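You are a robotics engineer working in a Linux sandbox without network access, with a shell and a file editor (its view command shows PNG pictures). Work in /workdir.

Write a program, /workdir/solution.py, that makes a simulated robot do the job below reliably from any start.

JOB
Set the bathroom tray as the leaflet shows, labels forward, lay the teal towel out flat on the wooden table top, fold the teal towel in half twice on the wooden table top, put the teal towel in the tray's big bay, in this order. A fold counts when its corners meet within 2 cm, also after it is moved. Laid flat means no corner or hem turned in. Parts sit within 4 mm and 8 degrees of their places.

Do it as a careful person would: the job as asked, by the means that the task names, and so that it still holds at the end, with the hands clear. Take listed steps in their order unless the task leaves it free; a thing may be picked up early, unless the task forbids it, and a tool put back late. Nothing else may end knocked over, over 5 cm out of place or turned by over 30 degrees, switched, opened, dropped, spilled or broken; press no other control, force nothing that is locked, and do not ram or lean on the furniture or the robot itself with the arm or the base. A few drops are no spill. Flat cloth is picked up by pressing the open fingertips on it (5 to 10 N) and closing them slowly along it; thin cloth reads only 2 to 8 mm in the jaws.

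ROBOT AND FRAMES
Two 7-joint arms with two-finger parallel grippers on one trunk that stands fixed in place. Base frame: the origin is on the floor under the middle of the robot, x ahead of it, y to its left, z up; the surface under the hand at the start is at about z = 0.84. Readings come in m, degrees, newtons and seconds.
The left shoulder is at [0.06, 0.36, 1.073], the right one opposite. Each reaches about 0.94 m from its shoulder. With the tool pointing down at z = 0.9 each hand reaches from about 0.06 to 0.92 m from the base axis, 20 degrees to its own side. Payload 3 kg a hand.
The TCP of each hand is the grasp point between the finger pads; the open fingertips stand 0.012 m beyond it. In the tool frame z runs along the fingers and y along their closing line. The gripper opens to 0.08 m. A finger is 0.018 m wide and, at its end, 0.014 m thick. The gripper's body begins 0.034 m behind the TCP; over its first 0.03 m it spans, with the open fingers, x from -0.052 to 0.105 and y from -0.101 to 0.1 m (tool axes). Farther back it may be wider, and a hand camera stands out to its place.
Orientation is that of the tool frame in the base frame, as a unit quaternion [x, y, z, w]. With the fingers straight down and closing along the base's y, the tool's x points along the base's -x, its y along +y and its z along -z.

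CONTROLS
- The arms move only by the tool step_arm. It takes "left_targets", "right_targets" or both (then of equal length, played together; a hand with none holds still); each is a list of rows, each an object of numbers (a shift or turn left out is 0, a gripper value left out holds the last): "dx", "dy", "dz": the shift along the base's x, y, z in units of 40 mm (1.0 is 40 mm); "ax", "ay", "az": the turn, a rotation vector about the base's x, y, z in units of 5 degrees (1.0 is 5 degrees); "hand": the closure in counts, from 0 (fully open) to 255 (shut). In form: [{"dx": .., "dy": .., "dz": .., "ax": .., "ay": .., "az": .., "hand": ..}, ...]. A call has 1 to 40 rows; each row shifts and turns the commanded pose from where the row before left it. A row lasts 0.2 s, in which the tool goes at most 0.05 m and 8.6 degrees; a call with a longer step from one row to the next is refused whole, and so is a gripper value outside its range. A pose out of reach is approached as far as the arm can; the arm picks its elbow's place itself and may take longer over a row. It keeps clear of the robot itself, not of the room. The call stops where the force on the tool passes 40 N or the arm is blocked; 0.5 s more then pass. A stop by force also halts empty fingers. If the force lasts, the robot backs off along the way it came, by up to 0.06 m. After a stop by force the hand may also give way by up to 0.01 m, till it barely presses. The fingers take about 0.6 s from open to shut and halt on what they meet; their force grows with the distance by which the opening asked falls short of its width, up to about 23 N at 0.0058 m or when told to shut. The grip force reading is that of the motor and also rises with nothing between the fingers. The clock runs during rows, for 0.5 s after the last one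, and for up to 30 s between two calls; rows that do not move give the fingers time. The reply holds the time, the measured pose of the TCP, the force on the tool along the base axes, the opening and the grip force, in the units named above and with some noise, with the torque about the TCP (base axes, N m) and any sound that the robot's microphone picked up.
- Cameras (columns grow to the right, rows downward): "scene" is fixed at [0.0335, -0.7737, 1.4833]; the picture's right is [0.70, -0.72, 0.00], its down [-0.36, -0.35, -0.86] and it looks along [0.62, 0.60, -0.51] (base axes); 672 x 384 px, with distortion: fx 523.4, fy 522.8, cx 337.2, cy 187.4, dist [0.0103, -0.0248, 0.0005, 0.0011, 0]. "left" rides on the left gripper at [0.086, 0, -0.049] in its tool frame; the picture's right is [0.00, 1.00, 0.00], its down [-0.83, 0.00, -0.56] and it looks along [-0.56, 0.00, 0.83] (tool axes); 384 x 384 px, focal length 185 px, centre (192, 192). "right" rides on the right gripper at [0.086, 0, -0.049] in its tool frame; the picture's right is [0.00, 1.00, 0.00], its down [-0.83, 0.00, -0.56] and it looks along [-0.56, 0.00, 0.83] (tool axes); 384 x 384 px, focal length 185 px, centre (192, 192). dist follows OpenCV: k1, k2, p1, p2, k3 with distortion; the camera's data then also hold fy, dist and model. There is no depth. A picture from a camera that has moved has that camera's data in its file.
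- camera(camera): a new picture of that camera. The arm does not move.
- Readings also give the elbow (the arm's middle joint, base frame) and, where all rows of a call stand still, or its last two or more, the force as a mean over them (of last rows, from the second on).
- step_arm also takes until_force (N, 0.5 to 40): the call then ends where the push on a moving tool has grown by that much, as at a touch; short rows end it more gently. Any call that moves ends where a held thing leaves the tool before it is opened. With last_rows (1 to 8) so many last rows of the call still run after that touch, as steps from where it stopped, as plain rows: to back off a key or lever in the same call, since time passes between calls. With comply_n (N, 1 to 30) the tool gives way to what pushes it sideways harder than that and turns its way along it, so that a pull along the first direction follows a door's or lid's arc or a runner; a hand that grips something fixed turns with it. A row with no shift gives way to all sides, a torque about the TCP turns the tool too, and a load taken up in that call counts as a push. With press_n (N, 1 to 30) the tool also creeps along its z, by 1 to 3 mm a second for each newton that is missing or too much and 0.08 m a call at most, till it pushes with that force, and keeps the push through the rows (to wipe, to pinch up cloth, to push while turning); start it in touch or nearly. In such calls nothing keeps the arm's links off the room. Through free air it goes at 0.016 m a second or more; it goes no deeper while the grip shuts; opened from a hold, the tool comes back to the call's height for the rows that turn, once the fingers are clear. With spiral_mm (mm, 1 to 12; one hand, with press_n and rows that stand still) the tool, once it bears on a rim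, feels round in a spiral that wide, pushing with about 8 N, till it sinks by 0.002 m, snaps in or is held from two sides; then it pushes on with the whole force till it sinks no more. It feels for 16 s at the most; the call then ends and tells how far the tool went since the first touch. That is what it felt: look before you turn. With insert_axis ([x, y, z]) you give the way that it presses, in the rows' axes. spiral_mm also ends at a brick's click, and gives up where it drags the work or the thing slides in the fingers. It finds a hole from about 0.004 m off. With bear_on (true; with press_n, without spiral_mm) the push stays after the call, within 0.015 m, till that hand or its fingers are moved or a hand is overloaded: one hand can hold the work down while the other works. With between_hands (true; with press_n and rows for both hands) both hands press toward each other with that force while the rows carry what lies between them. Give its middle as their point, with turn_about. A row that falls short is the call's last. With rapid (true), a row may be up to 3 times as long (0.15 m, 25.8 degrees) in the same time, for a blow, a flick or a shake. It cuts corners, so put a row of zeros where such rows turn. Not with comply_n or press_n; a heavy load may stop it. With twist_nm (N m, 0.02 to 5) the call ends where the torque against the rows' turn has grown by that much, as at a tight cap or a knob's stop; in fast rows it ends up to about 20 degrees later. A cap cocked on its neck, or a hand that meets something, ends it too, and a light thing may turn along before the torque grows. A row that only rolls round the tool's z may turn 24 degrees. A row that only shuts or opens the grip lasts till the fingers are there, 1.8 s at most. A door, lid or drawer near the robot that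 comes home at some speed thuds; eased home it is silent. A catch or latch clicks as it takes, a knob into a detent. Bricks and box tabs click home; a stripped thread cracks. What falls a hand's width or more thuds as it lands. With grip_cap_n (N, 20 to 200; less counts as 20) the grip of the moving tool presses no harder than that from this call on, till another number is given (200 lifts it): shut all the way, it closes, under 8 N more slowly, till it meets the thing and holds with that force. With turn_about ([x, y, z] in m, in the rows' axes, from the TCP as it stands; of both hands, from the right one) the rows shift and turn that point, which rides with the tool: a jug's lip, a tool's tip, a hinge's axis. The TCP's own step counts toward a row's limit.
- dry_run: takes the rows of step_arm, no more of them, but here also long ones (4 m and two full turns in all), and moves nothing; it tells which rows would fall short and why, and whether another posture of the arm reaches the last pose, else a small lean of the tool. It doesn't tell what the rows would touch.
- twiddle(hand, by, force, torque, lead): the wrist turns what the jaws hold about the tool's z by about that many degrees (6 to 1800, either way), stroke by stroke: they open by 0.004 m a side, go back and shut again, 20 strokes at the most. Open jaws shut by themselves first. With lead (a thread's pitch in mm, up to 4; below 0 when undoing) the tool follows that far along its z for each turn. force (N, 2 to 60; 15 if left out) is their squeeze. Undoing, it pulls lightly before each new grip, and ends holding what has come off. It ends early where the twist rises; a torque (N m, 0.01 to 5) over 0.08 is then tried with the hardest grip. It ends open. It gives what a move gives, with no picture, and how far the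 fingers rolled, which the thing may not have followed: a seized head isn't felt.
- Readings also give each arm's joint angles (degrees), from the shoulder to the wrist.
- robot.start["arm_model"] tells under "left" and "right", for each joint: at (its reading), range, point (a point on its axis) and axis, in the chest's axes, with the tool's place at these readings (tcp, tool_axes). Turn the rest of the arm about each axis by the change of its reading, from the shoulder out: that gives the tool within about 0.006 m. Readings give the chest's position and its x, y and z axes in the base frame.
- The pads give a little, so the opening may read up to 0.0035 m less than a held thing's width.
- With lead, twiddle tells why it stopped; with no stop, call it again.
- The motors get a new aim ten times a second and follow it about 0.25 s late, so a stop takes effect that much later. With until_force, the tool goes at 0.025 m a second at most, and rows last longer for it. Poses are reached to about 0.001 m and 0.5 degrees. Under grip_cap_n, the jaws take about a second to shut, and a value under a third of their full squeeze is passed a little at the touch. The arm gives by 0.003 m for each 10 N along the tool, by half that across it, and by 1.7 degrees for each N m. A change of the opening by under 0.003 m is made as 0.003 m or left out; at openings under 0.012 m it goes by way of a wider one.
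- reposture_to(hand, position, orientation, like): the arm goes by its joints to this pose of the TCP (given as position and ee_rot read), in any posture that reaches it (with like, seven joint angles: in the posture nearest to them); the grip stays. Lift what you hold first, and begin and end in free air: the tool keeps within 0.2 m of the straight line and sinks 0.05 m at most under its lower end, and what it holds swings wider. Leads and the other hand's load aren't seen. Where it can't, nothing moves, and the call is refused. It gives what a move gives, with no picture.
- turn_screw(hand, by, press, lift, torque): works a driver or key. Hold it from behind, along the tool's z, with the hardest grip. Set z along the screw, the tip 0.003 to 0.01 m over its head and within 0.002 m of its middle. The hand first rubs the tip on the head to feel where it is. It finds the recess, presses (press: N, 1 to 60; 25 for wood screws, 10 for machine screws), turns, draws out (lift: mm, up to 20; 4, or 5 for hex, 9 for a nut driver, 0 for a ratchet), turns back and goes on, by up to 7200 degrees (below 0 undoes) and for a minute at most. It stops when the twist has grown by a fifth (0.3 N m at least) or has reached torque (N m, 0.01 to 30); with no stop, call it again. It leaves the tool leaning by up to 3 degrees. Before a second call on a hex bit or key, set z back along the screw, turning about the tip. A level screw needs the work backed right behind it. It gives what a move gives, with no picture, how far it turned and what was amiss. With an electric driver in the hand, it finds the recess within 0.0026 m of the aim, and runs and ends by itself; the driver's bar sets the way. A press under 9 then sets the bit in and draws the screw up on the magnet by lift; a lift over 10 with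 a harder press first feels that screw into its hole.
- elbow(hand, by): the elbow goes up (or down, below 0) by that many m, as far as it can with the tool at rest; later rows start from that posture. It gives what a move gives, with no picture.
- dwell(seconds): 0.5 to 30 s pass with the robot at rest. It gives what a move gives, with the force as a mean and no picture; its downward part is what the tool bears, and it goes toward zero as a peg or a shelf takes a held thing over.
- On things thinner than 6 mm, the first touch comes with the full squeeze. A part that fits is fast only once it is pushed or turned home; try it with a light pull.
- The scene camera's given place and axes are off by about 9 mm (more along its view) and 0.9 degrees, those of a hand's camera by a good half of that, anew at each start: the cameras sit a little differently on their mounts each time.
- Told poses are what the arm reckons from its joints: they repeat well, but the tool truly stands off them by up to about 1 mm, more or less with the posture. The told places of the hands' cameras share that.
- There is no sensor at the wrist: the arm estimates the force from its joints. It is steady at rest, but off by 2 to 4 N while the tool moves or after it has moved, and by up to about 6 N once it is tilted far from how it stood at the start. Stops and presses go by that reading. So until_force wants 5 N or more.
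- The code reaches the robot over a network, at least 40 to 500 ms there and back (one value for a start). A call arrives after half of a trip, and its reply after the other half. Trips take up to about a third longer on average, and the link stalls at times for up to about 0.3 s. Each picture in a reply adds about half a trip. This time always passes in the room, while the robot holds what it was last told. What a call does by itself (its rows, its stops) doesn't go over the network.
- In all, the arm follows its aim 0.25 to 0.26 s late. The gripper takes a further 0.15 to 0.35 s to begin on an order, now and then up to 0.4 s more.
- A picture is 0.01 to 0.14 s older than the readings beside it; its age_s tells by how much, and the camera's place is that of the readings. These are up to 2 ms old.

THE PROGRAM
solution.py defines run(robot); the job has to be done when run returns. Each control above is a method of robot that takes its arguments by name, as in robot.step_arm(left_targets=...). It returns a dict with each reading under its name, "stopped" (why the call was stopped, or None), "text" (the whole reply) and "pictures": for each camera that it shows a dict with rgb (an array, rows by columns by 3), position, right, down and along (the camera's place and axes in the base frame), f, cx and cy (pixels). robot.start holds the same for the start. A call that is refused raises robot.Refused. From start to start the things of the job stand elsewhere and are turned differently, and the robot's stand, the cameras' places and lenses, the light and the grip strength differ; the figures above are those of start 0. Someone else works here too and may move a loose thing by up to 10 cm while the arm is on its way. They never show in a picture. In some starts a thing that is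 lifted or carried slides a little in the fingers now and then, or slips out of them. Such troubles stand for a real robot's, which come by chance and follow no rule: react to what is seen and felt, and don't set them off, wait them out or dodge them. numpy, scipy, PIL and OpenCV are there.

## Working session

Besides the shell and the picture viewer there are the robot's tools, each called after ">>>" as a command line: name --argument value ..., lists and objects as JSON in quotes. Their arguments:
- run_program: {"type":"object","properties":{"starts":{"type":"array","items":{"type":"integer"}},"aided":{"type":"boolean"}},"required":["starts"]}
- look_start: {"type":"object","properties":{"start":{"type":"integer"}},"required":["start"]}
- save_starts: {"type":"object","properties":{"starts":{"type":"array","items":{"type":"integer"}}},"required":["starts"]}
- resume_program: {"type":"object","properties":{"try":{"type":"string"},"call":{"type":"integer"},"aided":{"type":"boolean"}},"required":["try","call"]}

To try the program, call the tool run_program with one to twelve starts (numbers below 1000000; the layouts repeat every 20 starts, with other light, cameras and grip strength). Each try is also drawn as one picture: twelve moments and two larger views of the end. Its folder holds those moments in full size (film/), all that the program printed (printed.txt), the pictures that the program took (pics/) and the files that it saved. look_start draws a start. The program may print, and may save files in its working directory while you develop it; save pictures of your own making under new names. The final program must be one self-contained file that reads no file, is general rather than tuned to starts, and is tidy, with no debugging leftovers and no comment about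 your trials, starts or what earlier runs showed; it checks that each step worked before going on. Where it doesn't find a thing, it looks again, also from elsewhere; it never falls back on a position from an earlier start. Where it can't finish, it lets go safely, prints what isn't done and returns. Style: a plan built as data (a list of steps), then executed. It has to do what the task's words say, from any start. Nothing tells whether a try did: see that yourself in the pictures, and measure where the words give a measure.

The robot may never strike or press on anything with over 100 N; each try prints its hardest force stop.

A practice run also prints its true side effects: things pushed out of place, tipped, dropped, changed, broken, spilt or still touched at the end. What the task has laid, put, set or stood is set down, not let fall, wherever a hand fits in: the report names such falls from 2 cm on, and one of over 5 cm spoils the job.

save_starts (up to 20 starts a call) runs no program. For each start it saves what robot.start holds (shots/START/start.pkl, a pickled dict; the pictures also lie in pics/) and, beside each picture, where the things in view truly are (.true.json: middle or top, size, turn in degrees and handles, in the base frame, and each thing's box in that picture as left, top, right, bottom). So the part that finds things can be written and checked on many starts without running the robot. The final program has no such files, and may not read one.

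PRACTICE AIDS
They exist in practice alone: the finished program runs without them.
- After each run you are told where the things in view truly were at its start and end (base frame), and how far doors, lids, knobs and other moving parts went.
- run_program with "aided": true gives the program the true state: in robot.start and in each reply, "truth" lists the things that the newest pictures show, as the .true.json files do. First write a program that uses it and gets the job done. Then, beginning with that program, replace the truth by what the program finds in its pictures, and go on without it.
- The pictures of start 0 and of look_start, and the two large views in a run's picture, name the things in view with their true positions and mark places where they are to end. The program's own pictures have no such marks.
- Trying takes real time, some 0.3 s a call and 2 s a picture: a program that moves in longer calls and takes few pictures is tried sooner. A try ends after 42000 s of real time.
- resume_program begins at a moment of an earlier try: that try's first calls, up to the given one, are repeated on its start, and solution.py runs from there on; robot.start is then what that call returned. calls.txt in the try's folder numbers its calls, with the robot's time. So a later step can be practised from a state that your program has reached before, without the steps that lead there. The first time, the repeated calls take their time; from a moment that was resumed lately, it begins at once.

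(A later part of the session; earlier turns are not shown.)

>>> look_start --start 3

```text
time: 0.0
left_position: [0.4095, 0.0302, 1.1033]
left_ee_rot: [0.0, 1.0, 0.0, 0.0]
left_ft_force: [0.0, 0.0, 0.0]
left_moment: [0.0, 0.0, 0.0]
left_width: 0.08
left_gripper_force: 0.0
left_joint angles: [-26.4, -29.8, 61.3, 126.7, 27.4, 70.8, 21.7]
left_elbow: [-0.0178, 0.2409, 1.3671]
right_position: [0.3776, -0.4368, 1.1522]
right_ee_rot: [0.0, 1.0, 0.0, 0.0]
right_ft_force: [0.0, 0.0, 0.0]
right_moment: [0.0, 0.0, 0.0]
right_width: 0.08
right_gripper_force: 0.1
right_joint angles: [-9.7, -42.9, -3.0, 145.2, -2.1, 77.6, -11.5]
right_elbow: [-0.0929, -0.3381, 1.3609]
chest position: [0.0, 0.0002, 1.0731]
chest axes: [[1.0, 0.0004, 0.0], [-0.0004, 1.0, 0.0], [0.0, 0.0, 1.0]]
pictures: runs/002_start3/pics/000_scene.png, runs/002_start3/pics/000_right.png, runs/002_start3/pics/000_left.png
```

```bash
cd /workdir && python3 -c "
import pickle, cv2, numpy as np
ims=[]
for s,(x0,y0,x1,y1) in [(12,(400,70,672,350)),(6,(380,90,672,330))]:
    d=pickle.load(open(f'shots/{s}/start.pkl','rb'))
    im=d['pictures']['scene']['rgb'][y0:y1,x0:x1,::-1]
    ims.append(cv2.resize(im,(900,900),interpolation=cv2.INTER_CUBIC))
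cv2.imwrite('v/a.png',np.hstack(ims))
"
```

```text
(no output)
```

View /workdir/v/a.png

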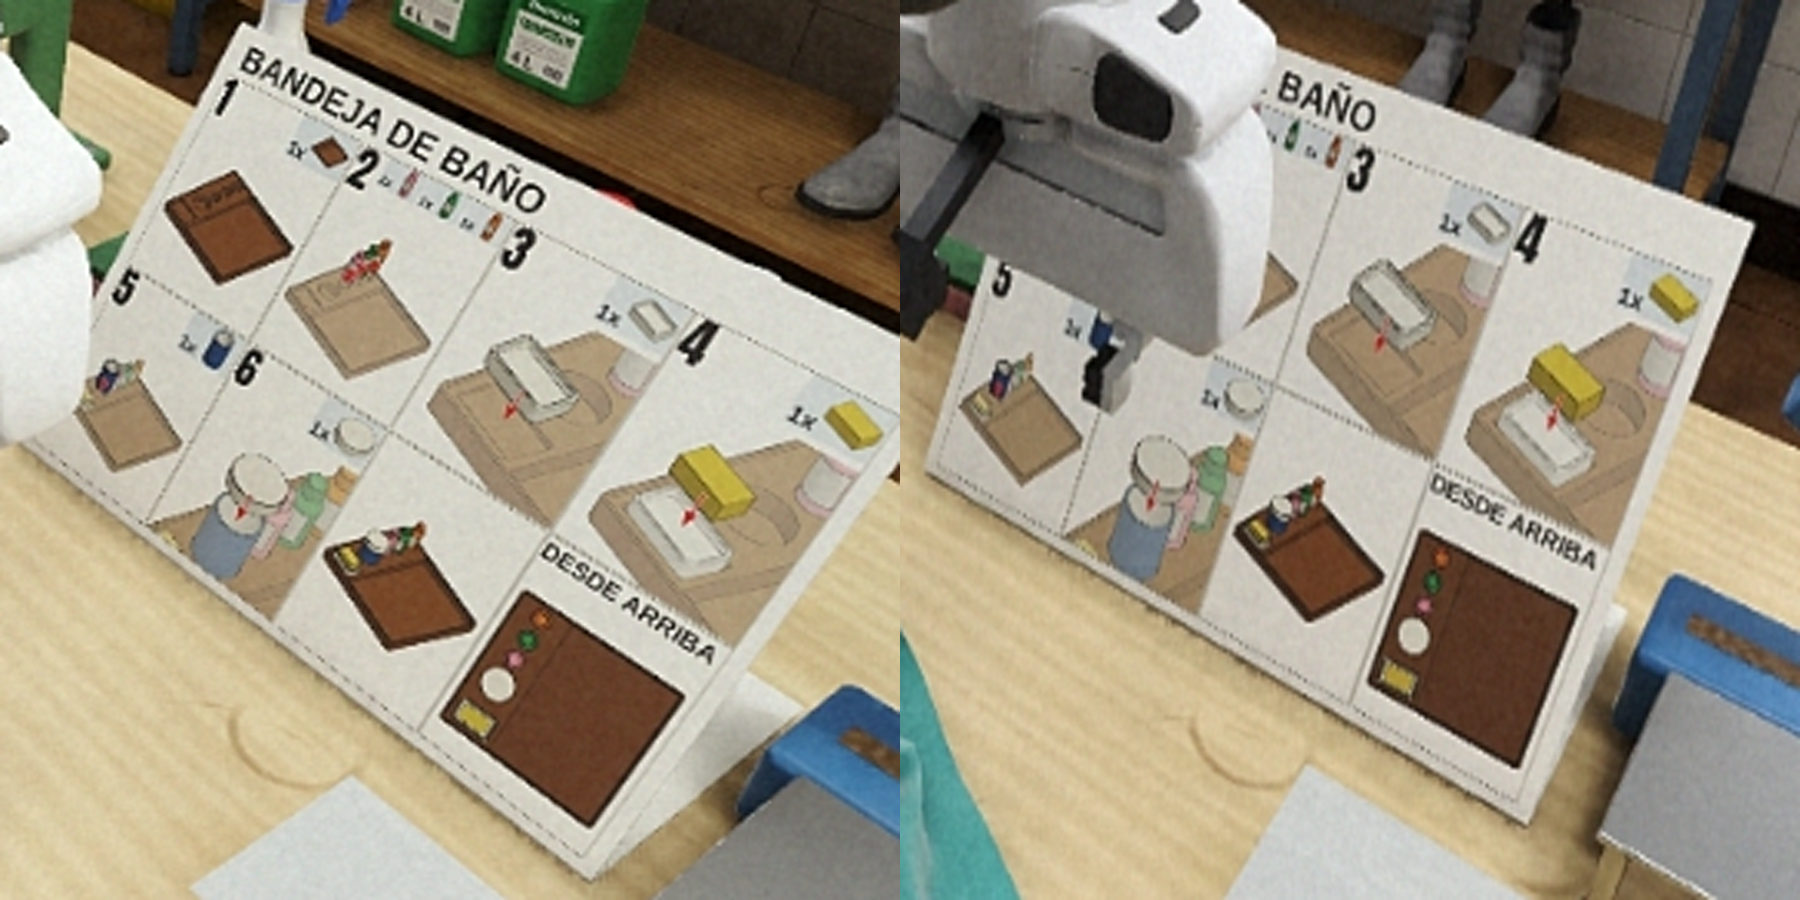

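```bash
mkdir -p /workdir/dev && cd /workdir && cat > dev/lib0.py <<'EOF'
import time, math, pickle
import numpy as np, cv2
from scipy.spatial.transform import Rotation as Rot, Slerp

DOWN = np.array([[-1.,0,0],[0,1,0],[0,0,-1]])
def Rz(a): return Rot.from_euler('z',a,degrees=True).as_matrix()
def Ry(a): return Rot.from_euler('y',a,degrees=True).as_matrix()
def Rx(a): return Rot.from_euler('x',a,degrees=True).as_matrix()
def ori(yaw=0,pitch=0,roll=0): return Rz(yaw)@Ry(pitch)@Rx(roll)@DOWN

class Bot:
    def __init__(s,robot):
        s.r=robot; s.last=robot.start; s.n=0; s.t0=time.time()
    def pose(s,h): return np.array(s.last[h+'_position'],float), Rot.from_quat(s.last[h+'_ee_rot']).as_matrix()
    def call(s,name,**k):
        t=time.time(); r=getattr(s.r,name)(**k)
        if 'left_position' in r: s.last=r
        s.dt=time.time()-t
        return r
    def rows(s,p0,R0,p1,R1,n,hand=None):
        d=(np.array(p1)-p0)/n/0.04; a=np.degrees(Rot.from_matrix(R1@R0.T).as_rotvec())/n/5
        o=[dict(dx=d[0],dy=d[1],dz=d[2],ax=a[0],ay=a[1],az=a[2]) for _ in range(n)]
        o=[{k:float(v) for k,v in r.items()} for r in o]
        if hand is not None:
            for r in o: r['hand']=hand
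        return o
    def path(s,paths,v=0.04,w=8,**k):
        """paths: {hand:[(p,R,grip?),...]} same length"""
        out={h:[] for h in paths}; cur={h:s.pose(h) for h in paths}
        for i in range(len(next(iter(paths.values())))):
            n=1; tg={}
            for h in paths:
                e=paths[h][i]; p=cur[h][0] if e[0] is None else np.array(e[0],float); R=cur[h][1] if e[1] is None else e[1]
                tg[h]=(p,R,e[2] if len(e)>2 else None)
                n=max(n,math.ceil(np.linalg.norm(p-cur[h][0])/v-1e-6),math.ceil(np.degrees(Rot.from_matrix(R@cur[h][1].T).magnitude())/w-1e-6))
            for h in paths:
                out[h]+=s.rows(*cur[h],tg[h][0],tg[h][1],n,tg[h][2]); cur[h]=tg[h][:2]
        N=len(next(iter(out.values())))
        for a in range(0,N,40):
            r=s.call('step_arm',**{h+'_targets':out[h][a:a+40] for h in out},**k)
            if r['stopped']: print('STOPPED',r['stopped']); break
        return r
    def go(s,h,p=None,R=None,g=None,**k): return s.path({h:[(p,R,g)]},**k)
    def both(s,L,Rr,**k): return s.path({'left':[L],'right':[Rr]},**k)
    def pic(s,c,name=None):
        r=s.call('camera',camera=c); p=r['pictures'][c]
        if name:
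            q=dict(p); q['last']={k:v for k,v in s.last.items() if k!='pictures'}; q['truth']=r.get('truth')
            pickle.dump(q,open(name+'.pkl','wb'))
        return p
    def say(s,tag=''):
        l=s.last
        print(tag,'t=%.1f real=%.1f'%(l['time'],time.time()-s.t0),*[f"| {h[0]} {l[h+'_position']} F{l[h+'_ft_force']} w{l[h+'_width']} g{l[h+'_gripper_force']}" for h in ('left','right')], l['stopped'])
EOF
cat > dev/e1.py <<'EOF'
def run(robot):
    b=Bot(robot)
    print([a for a in dir(robot) if not a.startswith('_')])
    r=b.both(([0.62,0.12,1.15],ori(0,34)),([0.62,-0.36,1.10],ori(0,-40)))
    print(r['text'],list(r['pictures']),list(r.keys()),b.dt)
    p=b.pic('left','a'); print(b.dt, b.last.keys())
    b.pic('right','b')
    b.both(([0.55,0.20,1.02],ori(0,34)),([0.70,-0.42,1.0],ori(0,-40))); b.say()
    b.pic('left','c'); b.pic('right','d')
    b.both(([0.50,0.06,0.98],ori(0,-20)),([0.50,-0.32,1.12],ori(0,34))); b.say()
    b.pic('left','e'); b.pic('right','f')
    r=robot.dry_run(left_targets=[dict(dy=-10)]); print(r)
    b.say()
EOF
cat dev/lib0.py dev/e1.py > solution.py
```

```text
(no output)
```

>>> run_program --starts '[0]' --aided true

```text
start 0: the program ran to its end; ended at 9 s after 10 calls; force stops 0; side effects: none; picture: runs/003_start0/film.png
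truly, at the start (base frame, m): shampoo refill middle [0.64, 0.005, 0.894], turned -60.0 degrees; shower gel refill middle [0.64, 0.12, 0.894], turned -125.0 degrees; body lotion refill middle [0.64, 0.062, 0.894], turned -70.0 degrees; tooth mug middle [0.55, 0.11, 0.887], turned -90.0 degrees; china soap dish middle [0.555, 0.018, 0.856], turned -10.0 degrees; lemon soap middle [0.467, 0.095, 0.856], turned -102.0 degrees; mug cover middle [0.465, 0.01, 0.854], turned -90.0 degrees; teal towel middle [0.561, -0.287, 0.86], its own corners [[0.641, -0.198, 0.843], [0.567, -0.272, 0.843], [0.389, -0.252, 0.843], [0.569, -0.449, 0.843]], 35% lying open; wooden table top top [0.795, -0.3, 0.84], turned -90.0 degrees; tray's big bay top [0.555, 0.064, 0.846], turned -90.0 degrees; wooden bathroom tray middle [0.555, 0.11, 0.855], turned -90.0 degrees; stud press lever middle [0.906, 0.06, 1.162], turned to -0.0 degrees (shut 0.0, open 38.0); face towel middle [0.82, 0.38, 1.039], its own corners [[0.952, 0.314, 1.037], [0.951, 0.319, 1.042], [0.69, 0.32, 1.043], [0.691, 0.316, 1.037]], 52% lying open; laundry scale pan middle [0.82, 0.38, 1.035], slid to 0.0003 (shut 0.0, open 0.03); press stud middle [0.83, 0.075, 0.842], turned 90.0 degrees; yellow t-shirt middle [0.518, 0.407, 0.89], its own corners (two of the hem, then the upper outer ends) [[0.51, 0.487, 0.858], [0.521, 0.416, 0.857], [0.42, 0.358, 0.857], [0.594, 0.462, 0.857]], the middle of its top edge [0.494, 0.32, 0.864], 20% lying open
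truly, at the end (base frame, m): shampoo refill middle [0.64, 0.005, 0.894], turned -60.0 degrees; shower gel refill middle [0.64, 0.12, 0.894], turned -125.0 degrees; body lotion refill middle [0.64, 0.062, 0.894], turned -70.0 degrees; tooth mug middle [0.55, 0.11, 0.887], turned -90.0 degrees; china soap dish middle [0.555, 0.018, 0.856], turned -10.0 degrees; lemon soap middle [0.467, 0.095, 0.856], turned -102.0 degrees; mug cover middle [0.465, 0.01, 0.854], turned -90.0 degrees; teal towel middle [0.561, -0.287, 0.86], its own corners [[0.641, -0.198, 0.843], [0.567, -0.272, 0.843], [0.389, -0.252, 0.843], [0.569, -0.449, 0.843]], 35% lying open; wooden table top top [0.795, -0.3, 0.84], turned -90.0 degrees; tray's big bay top [0.555, 0.064, 0.846], turned -90.0 degrees; wooden bathroom tray middle [0.555, 0.11, 0.855], turned -90.0 degrees; press stud middle [0.83, 0.04, 0.842], turned 90.0 degrees; yellow t-shirt middle [0.518, 0.407, 0.89], its own corners (two of the hem, then the upper outer ends) [[0.51, 0.487, 0.858], [0.521, 0.416, 0.857], [0.42, 0.358, 0.857], [0.594, 0.462, 0.857]], the middle of its top edge [0.494, 0.32, 0.864], 20% lying open; press stud middle [0.83, 0.005, 0.842], turned 90.0 degrees; small blue tub middle [0.509, 0.411, 0.894], turned -90.0 degrees; press stud middle [0.83, -0.03, 0.842], turned 90.0 degrees
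truly, parts that move: stud press lever turns from 0 (shut) to 38 (open) degrees: -0 at the start, -0 to -0 on the way, -0 at the end; laundry scale pan slides from 0 (shut) to 30 (open) mm: 0.3 at the start, 0.3 to 0.3 on the way, 0.3 at the end
2, 0.032, 0.096], 'yaw': -125.0, 'tilt': 0, 'foot_top_z': [0.846, 0.942]}, {'name': 'body lotion refill', 'centre': [0.64, 0.062, 0.894], 'size': [0.032, 0.032, 0.096], 'yaw': -70.0, 'tilt': 0, 'foot_top_z': [0.846, 0.942]}, {'name': 'tooth mug', 'centre': [0.55, 0.11, 0.887], 'size': [0.054, 0.054, 0.082], 'yaw': -90.0, 'tilt': 0, 'foot_top_z': [0.846, 0.928]}, {'name': 'china soap dish', 'centre': [0.555, 0.018, 0.856], 'size': [0.072, 0.046, 0.02], 'yaw': -10.0, 'tilt': 0, 'foot_top_z': [0.846, 0.866]}, {'name': 'lemon soap', 'centre': [0.467, 0.095, 0.856], 'size': [0.052, 0.03, 0.02], 'yaw': -102.0, 'tilt': 0, 'foot_top_z': [0.846, 0.866]}, {'name': 'mug cover', 'centre': [0.465, 0.01, 0.854], 'size': [0.06, 0.06, 0.016], 'yaw': -90.0, 'tilt': 0, 'foot_top_z': [0.846, 0.862]}, {'name': 'teal towel', 'centre': [0.561, -0.287, 0.86], 'corners': [[0.389, -0.252, 0.843], [0.515, -0.417, 0.862], [0.661, -0.309, 0.847], [0.647, -0.192, 0.864]], 'top_z': 0.909, 'own_corners': [[0.641, -0.198, 0.843], [0.567, -0.272, 0.843], [0.389, -0.252, 0.843], [0.569, -0.449, 0.843]], 'lies_open': 0.35}, {'name': 'wooden table top', 'top': [0.795, -0.3, 0.84], 'size': [1.68, 0.83], 'yaw': -90.0}, {'name': "tray's big bay", 'top': [0.555, 0.064, 0.846], 'size': [0.192, 0.264], 'yaw': -90.0}, {'name': 'wooden bathroom tray', 'centre': [0.555, 0.11, 0.855], 'size': [0.3, 0.28, 0.03], 'yaw': -90.0, 'tilt': 0, 'foot_top_z': [0.84, 0.87]}, {'name': 'press stud', 'centre': [0.83, 0.075, 0.842], 'size': [0.015, 0.015, 0.005], 'yaw': 90.0, 'tilt': 0,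 'foot_top_z': [0.84, 0.845]}, {'name': 'press stud', 'centre': [0.83, 0.04, 0.842], 'size': [0.015, 0.015, 0.005], 'yaw': 90.0, 'tilt': 0, 'foot_top_z': [0.84, 0.845]}, {'name': 'yellow t-shirt', 'centre': [0.518, 0.407, 0.89], 'corners': [[0.403, 0.357, 0.867], [0.46, 0.311, 0.892], [0.616, 0.477, 0.86], [0.572, 0.506, 0.863]], 'top_z': 0.973, 'own_corners': [[0.51, 0.487, 0.858], [0.521, 0.416, 0.857], [0.42, 0.358, 0.857], [0.594, 0.462, 0.857]], 'lies_open': 0.2, 'neck': [0.494, 0.32, 0.864]}, {'name': 'press stud', 'centre': [0.83, 0.005, 0.842], 'size': [0.015, 0.015, 0.005], 'yaw': 90.0, 'tilt': 0, 'foot_top_z': [0.84, 0.845]}, {'name': 'small blue tub', 'centre': [0.509, 0.411, 0.894], 'size': [0.215, 0.262, 0.085], 'yaw': -90.0, 'tilt': 0, 'foot_top_z': [0.852, 0.937]}], 'pictures': {}}
 t=7.9 real=42.3 | l [0.4999, 0.0598, 0.9804] F[-0.9, -0.2, -1.8] w0.08 g0.1 | r [0.5001, -0.3192, 1.1197] F[0.0, 1.9, 1.0] w0.08 g0.1 None
```

```bash
cd /workdir && ls runs/003_start0 runs/003_start0/pics; cut -c1-700 runs/003_start0/printed.txt | head -40; cat runs/003_start0/calls.txt | cut -c1-200
cat > dev/show.py <<'EOF'
import sys,pickle,cv2,numpy as np
# show.py out scale cols files...
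out=sys.argv[1]; sc=float(sys.argv[2]); cols=int(sys.argv[3]); ims=[]
for f in sys.argv[4:]:
    im=pickle.load(open(f,'rb'))['rgb'][:,:,::-1] if f.endswith('.pkl') else cv2.imread(f)
    im=cv2.resize(im,None,fx=sc,fy=sc,interpolation=cv2.INTER_CUBIC if sc>1 else cv2.INTER_AREA)
    cv2.putText(im,f.split('/')[-1][:-4],(3,14),0,0.5,(0,0,255),1); ims.append(im)
H=max(i.shape[0] for i in ims); W=max(i.shape[1] for i in ims)
ims=[np.pad(i,((0,H-i.shape[0]),(0,W-i.shape[1]),(0,0))) for i in ims]
while len(ims)%cols: ims.append(0*ims[0])
cv2.imwrite(out,np.vstack([np.hstack(ims[i:i+cols]) for i in range(0,len(ims),cols)]))
EOF
R=runs/003_start0; python3 dev/show.py v/a.png 1.6 3 $R/{a,c,e,b,d,f}.pkl
```

```text
runs/003_start0:
a.pkl
b.pkl
c.pkl
calls.txt
d.pkl
e.pkl
f.pkl
film
film.png
pics
printed.txt
solution.py

runs/003_start0/pics:
000_left.json
000_left.png
000_right.json
000_right.png
000_scene.json
000_scene.png
002_left.json
002_left.png
003_right.json
003_right.png
005_left.json
005_left.png
006_right.json
006_right.png
009_left.json
009_left.png
010_right.json
010_right.png
['Refused', 'start']
time: 1.8
left_position: [0.62, 0.1201, 1.1505]
left_ee_rot: [0.0, 0.956, -0.002, -0.292]
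left_ft_force: [-0.9, -1.6, -0.7]
left_moment: [0.24, -0.2, -0.11]
left_width: 0.08
left_gripper_force: 0.1
left_joint angles: [16.1, 38.7, 4.7, 49.0, 10.5, 124.1, 24.0]
left_elbow: [0.3098, 0.281, 1.2679]
right_position: [0.6198, -0.3603, 1.1]
right_ee_rot: [-0.001, 0.94, -0.002, 0.342]
right_ft_force: [0.4, -3.5, -2.4]
right_moment: [0.09, -0.07, 0.31]
right_width: 0.08
right_gripper_force: 0.1
right_joint angles: [-2.4, -11.2, 2.5, 143.4, 1.3, 7.8, -1.0]
right_elbow: [0.08, -0.3569, 1.399]
left joints allow a turn about the tool's z of: [250.0, -100.0]
right joints allow a turn about the tool's z of: [170.0, -260.0]
chest position: [0.0001, -0.0001, 1.0729]
chest axes: [[1.0, 0.0, -0.0001], [0.0, 1.0, 0.0001], [0.0001, -0.0001, 1.0]] [] ['stopped', 'text', 'time', 'left_position', 'left_ee_rot', 'left_ft_force', 'left_moment', 'left_width', 'left_gripper_force', 'left_joint angles', 'left_elbow', 'right_position', 'right_ee_rot', 'right_ft_force', 'right_moment', 'right_width', 'right_gripper_force', 'right_joint angles', 'right_elbow', "left joints allow a turn about the tool's z of", "right joints allow a turn about the tool's z of", 'chest position', 'chest axes', 'truth', 'pictures'] 7.720859527587891
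1.2570443153381348 dict_keys(['stopped', 'text', 'time', 'left_position', 'left_ee_rot', 'left_ft_force', 'left_moment', 'left_width', 'left_gripper_force', 'left_joint angles', 'left_elbow', 'right_position', 'right_ee_rot', 'right_ft_force', 'right_moment', 'right_width', 'right_gripper_force', 'right_joint angles', 'right_elbow', "left joints allow a turn about the tool's z of", "right joints allow a turn about the tool's z of", 'chest position', 'chest axes', 'truth', 'pictures'])
 t=4.0 real=19.3 | l [0.5496, 0.2001, 1.0191] F[0.3, -2.6, -1.8] w0.08 g0.1 | r [0.6998, -0.4197, 0.9997] F[0.0, -2.9, -3.2] w0.08 g0.0 None
 t=7.9 real=37.0 | l [0.4999, 0.0598, 0.9804] F[-0.9, -0.2, -1.8] w0.08 g0.1 | r [0.5001, -0.3192, 1.1197] F[0.0, 1.9, 1.0] w0.08 g0.1 None
{'stopped': None, 'text': 'left hand would fall short: row 1 (row 1: the arm would meet the other arm; short by 0.068 m and 0.0 degrees; no clear posture reaches the last pose from here; it does with the tool turned by [-10.0, -11.0, -4.0] degrees about the base axes)', 'left hand would fall short': 'row 1 (row 1: the arm would meet the other arm; short by 0.068 m and 0.0 degrees; no clear posture reaches the last pose from here; it does with the tool turned by [-10.0, -11.0, -4.0] degrees about the base axes)', 'truth': [{'name': 'shampoo refill', 'centre': [0.64, 0.005, 0.894], 'size': [0.032, 0.032, 0.096], 'yaw': -60.0, 'tilt': 0, 'foot_top_z': [0.846, 0.942]}, {'name': 'shower gel refil
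 t=7.9 real=42.3 | l [0.4999, 0.0598, 0.9804] F[-0.9, -0.2, -1.8] w0.08 g0.1 | r [0.5001, -0.3192, 1.1197] F[0.0, 1.9, 1.0] w0.08 g0.1 None
1 1.8 s step_arm
2 1.9 s camera
3 2.1 s camera
4 4.0 s step_arm
5 4.2 s camera
6 4.4 s camera
7 7.9 s step_arm
8 8.1 s camera
9 8.3 s camera
10 8.5 s dry_run
```

View /workdir/v/a.png

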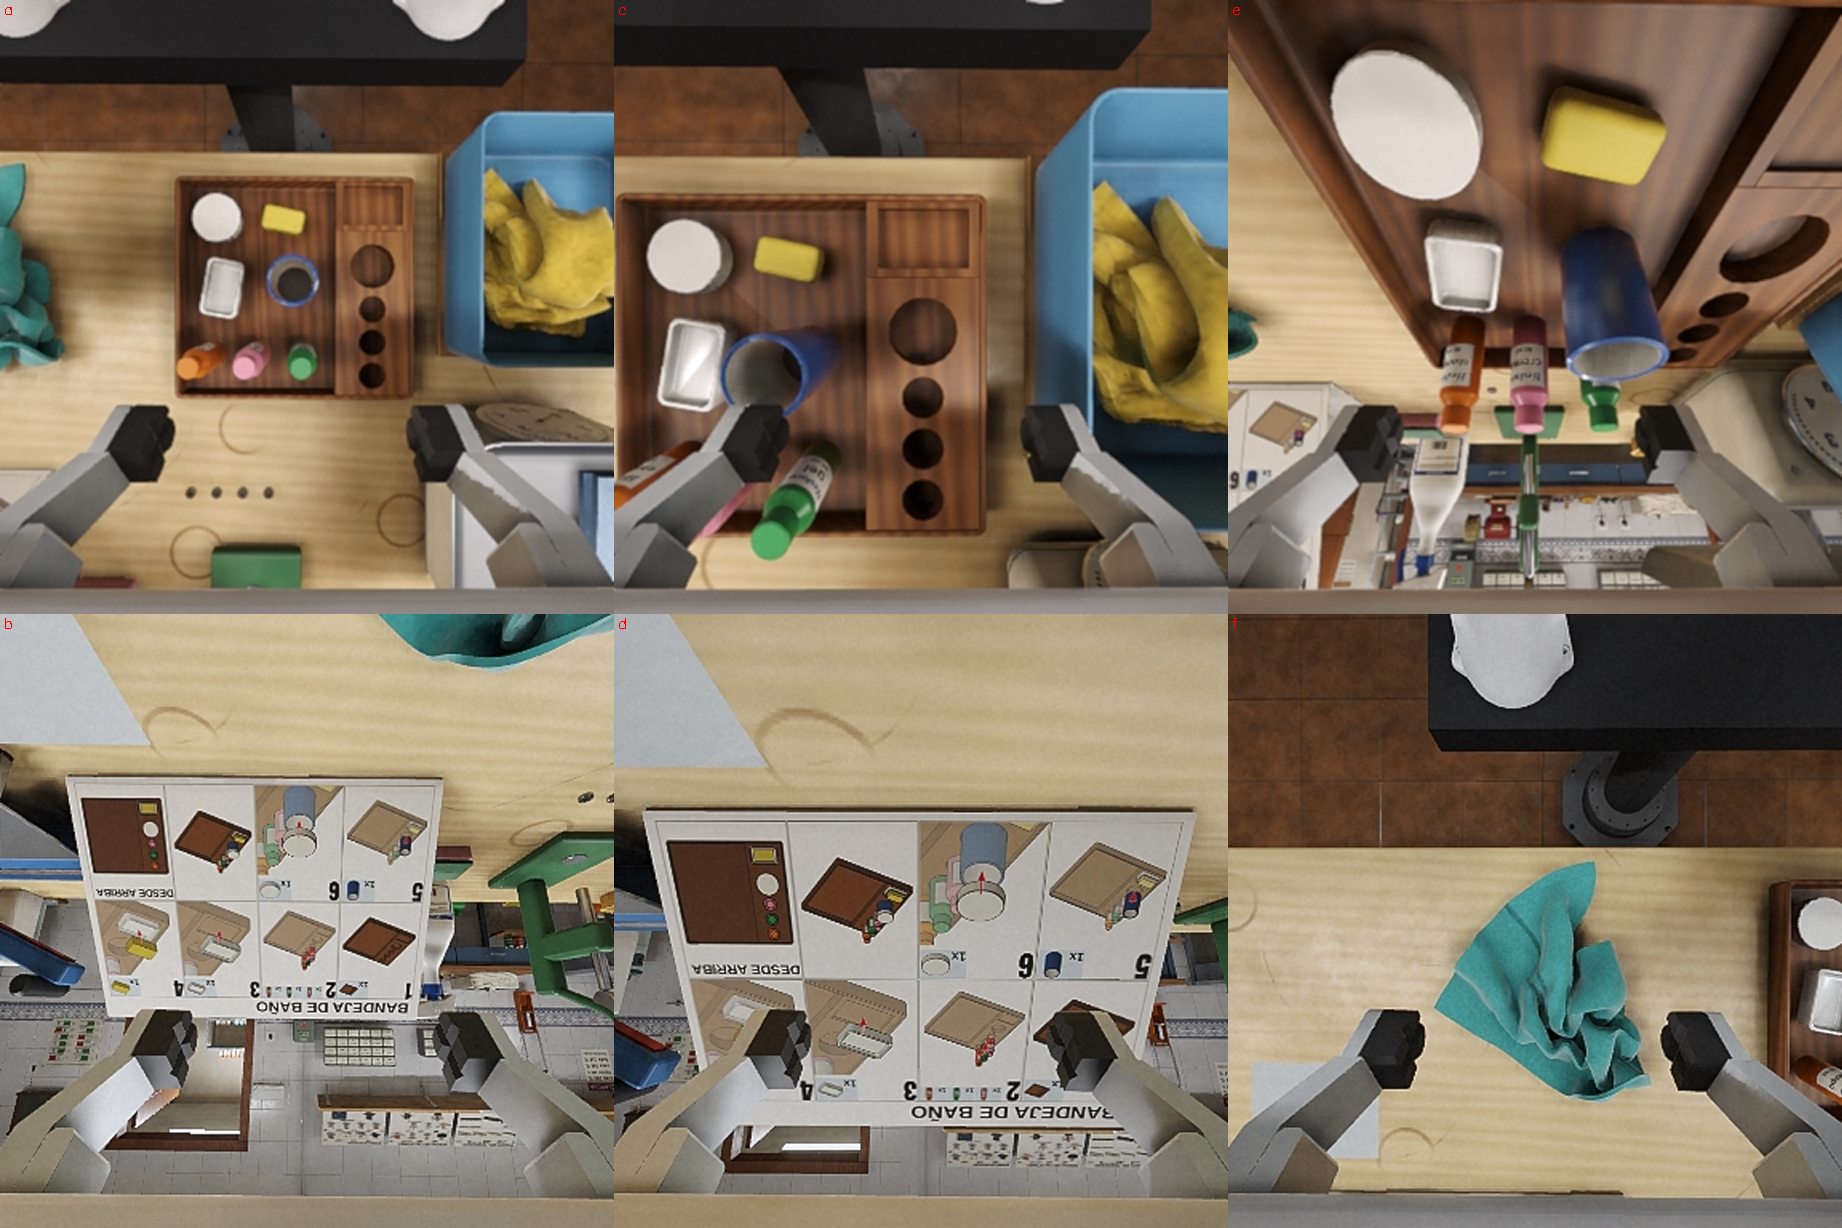

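```bash
cd /workdir && python3 -c "
import pickle, cv2, numpy as np
im=pickle.load(open('runs/003_start0/d.pkl','rb'))['rgb'][::-1,::-1,::-1]
cv2.imwrite('v/a.png',cv2.resize(im[60:270,15:375],None,fx=4,fy=4,interpolation=cv2.INTER_CUBIC))
"
```

```text
(no output)
```

View /workdir/v/a.png

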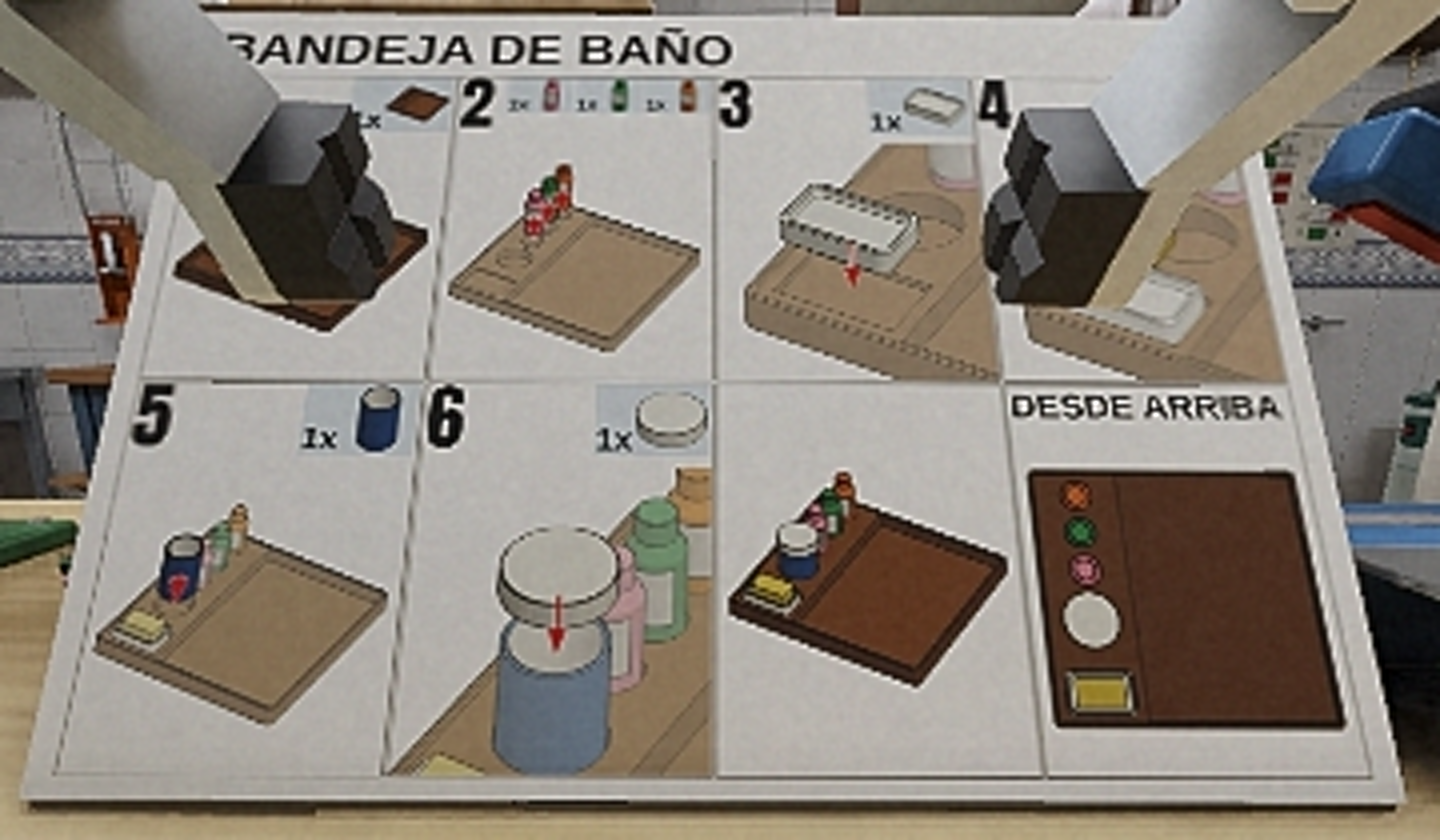

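```bash
cd /workdir && cat >> dev/lib0.py <<'EOF'
    def truth(s,name):
        for t in s.tr:
            if t['name']==name: return t
    def snap(s,tag='',cam='scene'):
        r=s.call('camera',camera=cam); s.tr=r.get('truth',[]); s.n+=1
        cv2.imwrite('s%02d_%s.png'%(s.n,tag),r['pictures'][cam]['rgb'][:,:,::-1])
        t=s.truth('teal towel'); s.say(tag)
        if t: print('     towel',t['own_corners'],t['lies_open'],t['top_z']); return np.array(t['own_corners'])
    def grip(s,hs,g0,g1,n,**k):
        return s.call('step_arm',**{h+'_targets':[dict(hand=float(g)) for g in np.linspace(g0,g1,n)] for h in hs},**k)
def cnt(w): return float(255*(1-w/0.08))
def unit(v): v=np.array(v,float); return v/np.linalg.norm(v)
def hdg(v): return math.degrees(math.atan2(v[1],v[0]))
EOF
cat > dev/e2.py <<'EOF'
import os
def run(robot):
    b=Bot(robot); print(os.getcwd())
    C=b.snap('start'); A,B=C[2,:2],C[3,:2]
    e=unit(A-B); n=np.array([-e[1],e[0]]); 
    if n@(C[0,:2]-A)<0: n=-n
    # closing direction along n
    ins=0.02
    pa=A-e*0.025+n*0.012; pb=B+e*0.025+n*0.015
    # tool x (camera side) points outward
    yl=hdg(-e); yr=hdg(e)
    print(yl,yr)
    RL=ori(yl); RR=ori(yr)
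    b.both(([*pa,1.0],RL,cnt(0.045)),([*pb,1.0],RR,cnt(0.045))); b.snap('above')
    b.both(([*pa,0.862],RL),([*pb,0.862],RR)); b.say('low')
    r=b.grip(['left','right'],cnt(0.045),cnt(0.045),6,press_n=7); print(r['text'][:900]); b.snap('press')
    b.snap('l','left'); b.snap('r','right')
    r=b.grip(['left','right'],cnt(0.045),255,10,press_n=7); b.snap('shut')
    b.snap('l','left'); b.snap('r','right')
    b.both(([*pa,0.92],RL),([*pb,0.92],RR),v=0.02); b.snap('lift')
    b.both(([*(pa+n*0.08),1.2],RL),([*(pb+n*0.08),1.2],RR),v=0.03); b.snap('up')
    b.snap('l','left'); b.snap('r','right')
EOF
cat dev/lib0.py dev/e2.py > solution.py
```

```text
(no output)
```

>>> run_program --starts '[0]' --aided true

```text
start 0: the program ran to its end; ended at 20 s after 18 calls; force stops 0; side effects: none; picture: runs/004_start0/film.png
truly, at the start (base frame, m): shampoo refill middle [0.64, 0.005, 0.894], turned -60.0 degrees; shower gel refill middle [0.64, 0.12, 0.894], turned -125.0 degrees; body lotion refill middle [0.64, 0.062, 0.894], turned -70.0 degrees; tooth mug middle [0.55, 0.11, 0.887], turned -90.0 degrees; china soap dish middle [0.555, 0.018, 0.856], turned -10.0 degrees; lemon soap middle [0.467, 0.095, 0.856], turned -102.0 degrees; mug cover middle [0.465, 0.01, 0.854], turned -90.0 degrees; teal towel middle [0.561, -0.287, 0.86], its own corners [[0.641, -0.198, 0.843], [0.567, -0.272, 0.843], [0.389, -0.252, 0.843], [0.569, -0.449, 0.843]], 35% lying open; wooden table top top [0.795, -0.3, 0.84], turned -90.0 degrees; tray's big bay top [0.555, 0.064, 0.846], turned -90.0 degrees; wooden bathroom tray middle [0.555, 0.11, 0.855], turned -90.0 degrees; stud press lever middle [0.906, 0.06, 1.162], turned to -0.0 degrees (shut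 0.0, open 38.0); face towel middle [0.82, 0.38, 1.039], its own corners [[0.952, 0.314, 1.037], [0.951, 0.319, 1.042], [0.69, 0.32, 1.043], [0.691, 0.316, 1.037]], 52% lying open; laundry scale pan middle [0.82, 0.38, 1.035], slid to 0.0003 (shut 0.0, open 0.03); press stud middle [0.83, 0.075, 0.842], turned 90.0 degrees; yellow t-shirt middle [0.518, 0.407, 0.89], its own corners (two of the hem, then the upper outer ends) [[0.51, 0.487, 0.858], [0.521, 0.416, 0.857], [0.42, 0.358, 0.857], [0.594, 0.462, 0.857]], the middle of its top edge [0.494, 0.32, 0.864], 20% lying open
truly, at the end (base frame, m): shampoo refill middle [0.64, 0.005, 0.894], turned -60.0 degrees; shower gel refill middle [0.64, 0.12, 0.894], turned -125.0 degrees; body lotion refill middle [0.64, 0.062, 0.894], turned -70.0 degrees; tooth mug middle [0.55, 0.11, 0.887], turned -90.0 degrees; china soap dish middle [0.555, 0.018, 0.856], turned -10.0 degrees; lemon soap middle [0.467, 0.095, 0.856], turned -102.0 degrees; mug cover middle [0.465, 0.01, 0.854], turned -90.0 degrees; teal towel middle [0.561, -0.287, 0.86], its own corners [[0.641, -0.198, 0.843], [0.567, -0.272, 0.843], [0.389, -0.252, 0.843], [0.569, -0.449, 0.843]], 35% lying open; wooden table top top [0.795, -0.3, 0.84], turned -90.0 degrees; tray's big bay top [0.555, 0.064, 0.846], turned -90.0 degrees; bathroom tray leaflet middle [0.895, -0.425, 0.973], turned -90.0 degrees; film sleeve middle [0.7, -0.6, 0.84], its own corners [[0.76, -0.68, 0.84], [0.76, -0.52, 0.84], [0.64, -0.52, 0.84], [0.64, -0.68, 0.84]], 100% lying open
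truly, parts that move: stud press lever turns from 0 (shut) to 38 (open) degrees: -0 at the start, -0 to -0 on the way, -0 at the end; laundry scale pan slides from 0 (shut) to 30 (open) mm: 0.3 at the start, 0.3 to 0.3 on the way, 0.3 at the end
-0.4, 0.5] w0.045 g0.0 None
     towel [[0.641, -0.198, 0.843], [0.567, -0.272, 0.843], [0.389, -0.252, 0.843], [0.569, -0.449, 0.843]] 0.35 0.909
l t=9.2 real=41.7 | l [0.4213, -0.2472, 0.9637] F[-1.9, -1.9, -2.2] w0.045 g0.1 | r [0.5621, -0.4209, 0.9525] F[0.2, -0.4, 0.5] w0.045 g0.0 None
     towel [[0.641, -0.198, 0.843], [0.567, -0.272, 0.843], [0.389, -0.252, 0.843], [0.569, -0.449, 0.843]] 0.35 0.909
r t=9.2 real=43.6 | l [0.4213, -0.2472, 0.9637] F[-1.9, -1.9, -2.2] w0.045 g0.1 | r [0.5621, -0.4209, 0.9525] F[0.2, -0.4, 0.5] w0.045 g0.0 None
     towel [[0.641, -0.198, 0.843], [0.567, -0.272, 0.843], [0.389, -0.252, 0.843], [0.569, -0.449, 0.843]] 0.35 0.909
shut t=14.1 real=61.1 | l [0.4218, -0.2471, 0.904] F[0.0, -0.3, -1.3] w0.0 g18.2 | r [0.5624, -0.4212, 0.9307] F[1.4, 0.1, 2.1] w0.0 g18.4 None
     towel [[0.641, -0.198, 0.843], [0.567, -0.272, 0.843], [0.389, -0.252, 0.843], [0.569, -0.449, 0.843]] 0.35 0.909
l t=14.1 real=62.6 | l [0.4218, -0.2471, 0.904] F[0.0, -0.3, -1.3] w0.0 g18.2 | r [0.5624, -0.4212, 0.9307] F[1.4, 0.1, 2.1] w0.0 g18.4 None
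     towel [[0.641, -0.198, 0.843], [0.567, -0.272, 0.843], [0.389, -0.252, 0.843], [0.569, -0.449, 0.843]] 0.35 0.909
r t=14.1 real=64.0 | l [0.4218, -0.2471, 0.904] F[0.0, -0.3, -1.3] w0.0 g18.2 | r [0.5624, -0.4212, 0.9307] F[1.4, 0.1, 2.1] w0.0 g18.4 None
     towel [[0.641, -0.198, 0.843], [0.567, -0.272, 0.843], [0.389, -0.252, 0.843], [0.569, -0.449, 0.843]] 0.35 0.909
lift t=15.9 real=70.2 | l [0.4143, -0.2621, 0.9204] F[1.3, -2.3, -2.9] w0.0 g18.1 | r [0.563, -0.4203, 0.9203] F[0.8, -0.5, 0.8] w0.0 g18.1 None
     towel [[0.641, -0.198, 0.843], [0.567, -0.272, 0.843], [0.389, -0.252, 0.843], [0.569, -0.449, 0.843]] 0.35 0.909
up t=19.5 real=85.9 | l [0.4735, -0.2078, 1.2] F[-0.8, -1.3, -0.9] w0.0 g18.4 | r [0.622, -0.3664, 1.1998] F[1.7, -0.4, 1.1] w0.0 g17.4 None
     towel [[0.641, -0.198, 0.843], [0.567, -0.272, 0.843], [0.389, -0.252, 0.843], [0.569, -0.449, 0.843]] 0.35 0.909
l t=19.5 real=87.9 | l [0.4735, -0.2078, 1.2] F[-0.8, -1.3, -0.9] w0.0 g18.4 | r [0.622, -0.3664, 1.1998] F[1.7, -0.4, 1.1] w0.0 g17.4 None
     towel [[0.641, -0.198, 0.843], [0.567, -0.272, 0.843], [0.389, -0.252, 0.843], [0.569, -0.449, 0.843]] 0.35 0.909
r t=19.5 real=89.5 | l [0.4735, -0.2078, 1.2] F[-0.8, -1.3, -0.9] w0.0 g18.4 | r [0.622, -0.3664, 1.1998] F[1.7, -0.4, 1.1] w0.0 g17.4 None
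     towel [[0.641, -0.198, 0.843], [0.567, -0.272, 0.843], [0.389, -0.252, 0.843], [0.569, -0.449, 0.843]] 0.35 0.909
```

```bash
cd /workdir; R=$(ls -d runs/* | tail -1); cat $R/printed.txt | cut -c1-250;  python3 dev/show.py v/a.png 0.7 4 $R/s*.png
```

```text
/workdir/runs/004_start0
start t=0.0 real=1.9 | l [0.5848, 0.1154, 1.1341] F[0.0, 0.0, 0.0] w0.08 g0.1 | r [0.5284, -0.3258, 1.1881] F[0.0, 0.0, 0.0] w0.08 g0.1 None
     towel [[0.641, -0.198, 0.843], [0.567, -0.272, 0.843], [0.389, -0.252, 0.843], [0.569, -0.449, 0.843]] 0.35 0.909
-47.581880295259566 132.41811970474043
above t=4.4 real=21.1 | l [0.4232, -0.2445, 1.0062] F[-0.6, -1.4, -2.6] w0.045 g0.1 | r [0.5624, -0.4212, 0.999] F[-0.1, 0.1, 0.7] w0.045 g0.1 None
     towel [[0.641, -0.198, 0.843], [0.567, -0.272, 0.843], [0.389, -0.252, 0.843], [0.569, -0.449, 0.843]] 0.35 0.909
low t=7.3 real=31.8 | l [0.4222, -0.2467, 0.9848] F[-1.7, -1.2, -2.0] w0.045 g0.1 | r [0.5625, -0.4206, 0.9656] F[-0.1, 0.5, 0.8] w0.045 g0.0 None
time: 9.2
left_position: [0.4213, -0.2472, 0.9637]
left_ee_rot: [0.39, 0.921, 0.0, 0.001]
left_ft_force: [-1.9, -1.9, -2.2]
left_mean force: [-1.13, -1.78, -1.62]
left_moment: [0.24, -0.06, -0.02]
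left_width: 0.045
left_gripper_force: 0.1
left_joint angles: [43.7, 35.3, 19.7, 85.9, -12.9, 61.0, 20.5]
left_elbow: [0.218, 0.1702, 1.2861]
right_position: [0.5621, -0.4209, 0.9525]
right_ee_rot: [0.915, -0.403, -0.001, 0.0]
right_ft_force: [0.2, -0.4, 0.5]
right_mean force: [0.39, -0.25, 0.41]
right_moment: [0.03, 0.1, 0.1]
right_width: 0.045
right_gripper_force: 0.0
right_joint angles: [95.2, -12.9, -101.9, 134.0, -18.0, 44.8, -126.5]
right_elbow: [0.148, -0.439, 1.377]
left joints allow a turn about the tool's z of: [250.0, -110.0]
right joints allow a turn about the tool's z of: [250.0, -110.0]
chest position: [-0.0001, -0.0, 1.0729]
chest axes: [[1.0, 0.0, 0.0], [0.0, 1.0, 0.0], [0.0, 0.0
press t=9.2 real=40.0 | l [0.4213, -0.2472, 0.9637] F[-1.9, -1.9, -2.2] w0.045 g0.1 | r [0.5621, -0.4209, 0.9525] F[0.2, -0.4, 0.5] w0.045 g0.0 None
     towel [[0.641, -0.198, 0.843], [0.567, -0.272, 0.843], [0.389, -0.252, 0.843], [0.569, -0.449, 0.843]] 0.35 0.909
l t=9.2 real=41.7 | l [0.4213, -0.2472, 0.9637] F[-1.9, -1.9, -2.2] w0.045 g0.1 | r [0.5621, -0.4209, 0.9525] F[0.2, -0.4, 0.5] w0.045 g0.0 None
     towel [[0.641, -0.198, 0.843], [0.567, -0.272, 0.843], [0.389, -0.252, 0.843], [0.569, -0.449, 0.843]] 0.35 0.909
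r t=9.2 real=43.6 | l [0.4213, -0.2472, 0.9637] F[-1.9, -1.9, -2.2] w0.045 g0.1 | r [0.5621, -0.4209, 0.9525] F[0.2, -0.4, 0.5] w0.045 g0.0 None
     towel [[0.641, -0.198, 0.843], [0.567, -0.272, 0.843], [0.389, -0.252, 0.843], [0.569, -0.449, 0.843]] 0.35 0.909
shut t=14.1 real=61.1 | l [0.4218, -0.2471, 0.904] F[0.0, -0.3, -1.3] w0.0 g18.2 | r [0.5624, -0.4212, 0.9307] F[1.4, 0.1, 2.1] w0.0 g18.4 None
     towel [[0.641, -0.198, 0.843], [0.567, -0.272, 0.843], [0.389, -0.252, 0.843], [0.569, -0.449, 0.843]] 0.35 0.909
l t=14.1 real=62.6 | l [0.4218, -0.2471, 0.904] F[0.0, -0.3, -1.3] w0.0 g18.2 | r [0.5624, -0.4212, 0.9307] F[1.4, 0.1, 2.1] w0.0 g18.4 None
     towel [[0.641, -0.198, 0.843], [0.567, -0.272, 0.843], [0.389, -0.252, 0.843], [0.569, -0.449, 0.843]] 0.35 0.909
r t=14.1 real=64.0 | l [0.4218, -0.2471, 0.904] F[0.0, -0.3, -1.3] w0.0 g18.2 | r [0.5624, -0.4212, 0.9307] F[1.4, 0.1, 2.1] w0.0 g18.4 None
     towel [[0.641, -0.198, 0.843], [0.567, -0.272, 0.843], [0.389, -0.252, 0.843], [0.569, -0.449, 0.843]] 0.35 0.909
lift t=15.9 real=70.2 | l [0.4143, -0.2621, 0.9204] F[1.3, -2.3, -2.9] w0.0 g18.1 | r [0.563, -0.4203, 0.9203] F[0.8, -0.5, 0.8] w0.0 g18.1 None
     towel [[0.641, -0.198, 0.843], [0.567, -0.272, 0.843], [0.389, -0.252, 0.843], [0.569, -0.449, 0.843]] 0.35 0.909
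up t=19.5 real=85.9 | l [0.4735, -0.2078, 1.2] F[-0.8, -1.3, -0.9] w0.0 g18.4 | r [0.622, -0.3664, 1.1998] F[1.7, -0.4, 1.1] w0.0 g17.4 None
     towel [[0.641, -0.198, 0.843], [0.567, -0.272, 0.843], [0.389, -0.252, 0.843], [0.569, -0.449, 0.843]] 0.35 0.909
l t=19.5 real=87.9 | l [0.4735, -0.2078, 1.2] F[-0.8, -1.3, -0.9] w0.0 g18.4 | r [0.622, -0.3664, 1.1998] F[1.7, -0.4, 1.1] w0.0 g17.4 None
     towel [[0.641, -0.198, 0.843], [0.567, -0.272, 0.843], [0.389, -0.252, 0.843], [0.569, -0.449, 0.843]] 0.35 0.909
r t=19.5 real=89.5 | l [0.4735, -0.2078, 1.2] F[-0.8, -1.3, -0.9] w0.0 g18.4 | r [0.622, -0.3664, 1.1998] F[1.7, -0.4, 1.1] w0.0 g17.4 None
     towel [[0.641, -0.198, 0.843], [0.567, -0.272, 0.843], [0.389, -0.252, 0.843], [0.569, -0.449, 0.843]] 0.35 0.909
```

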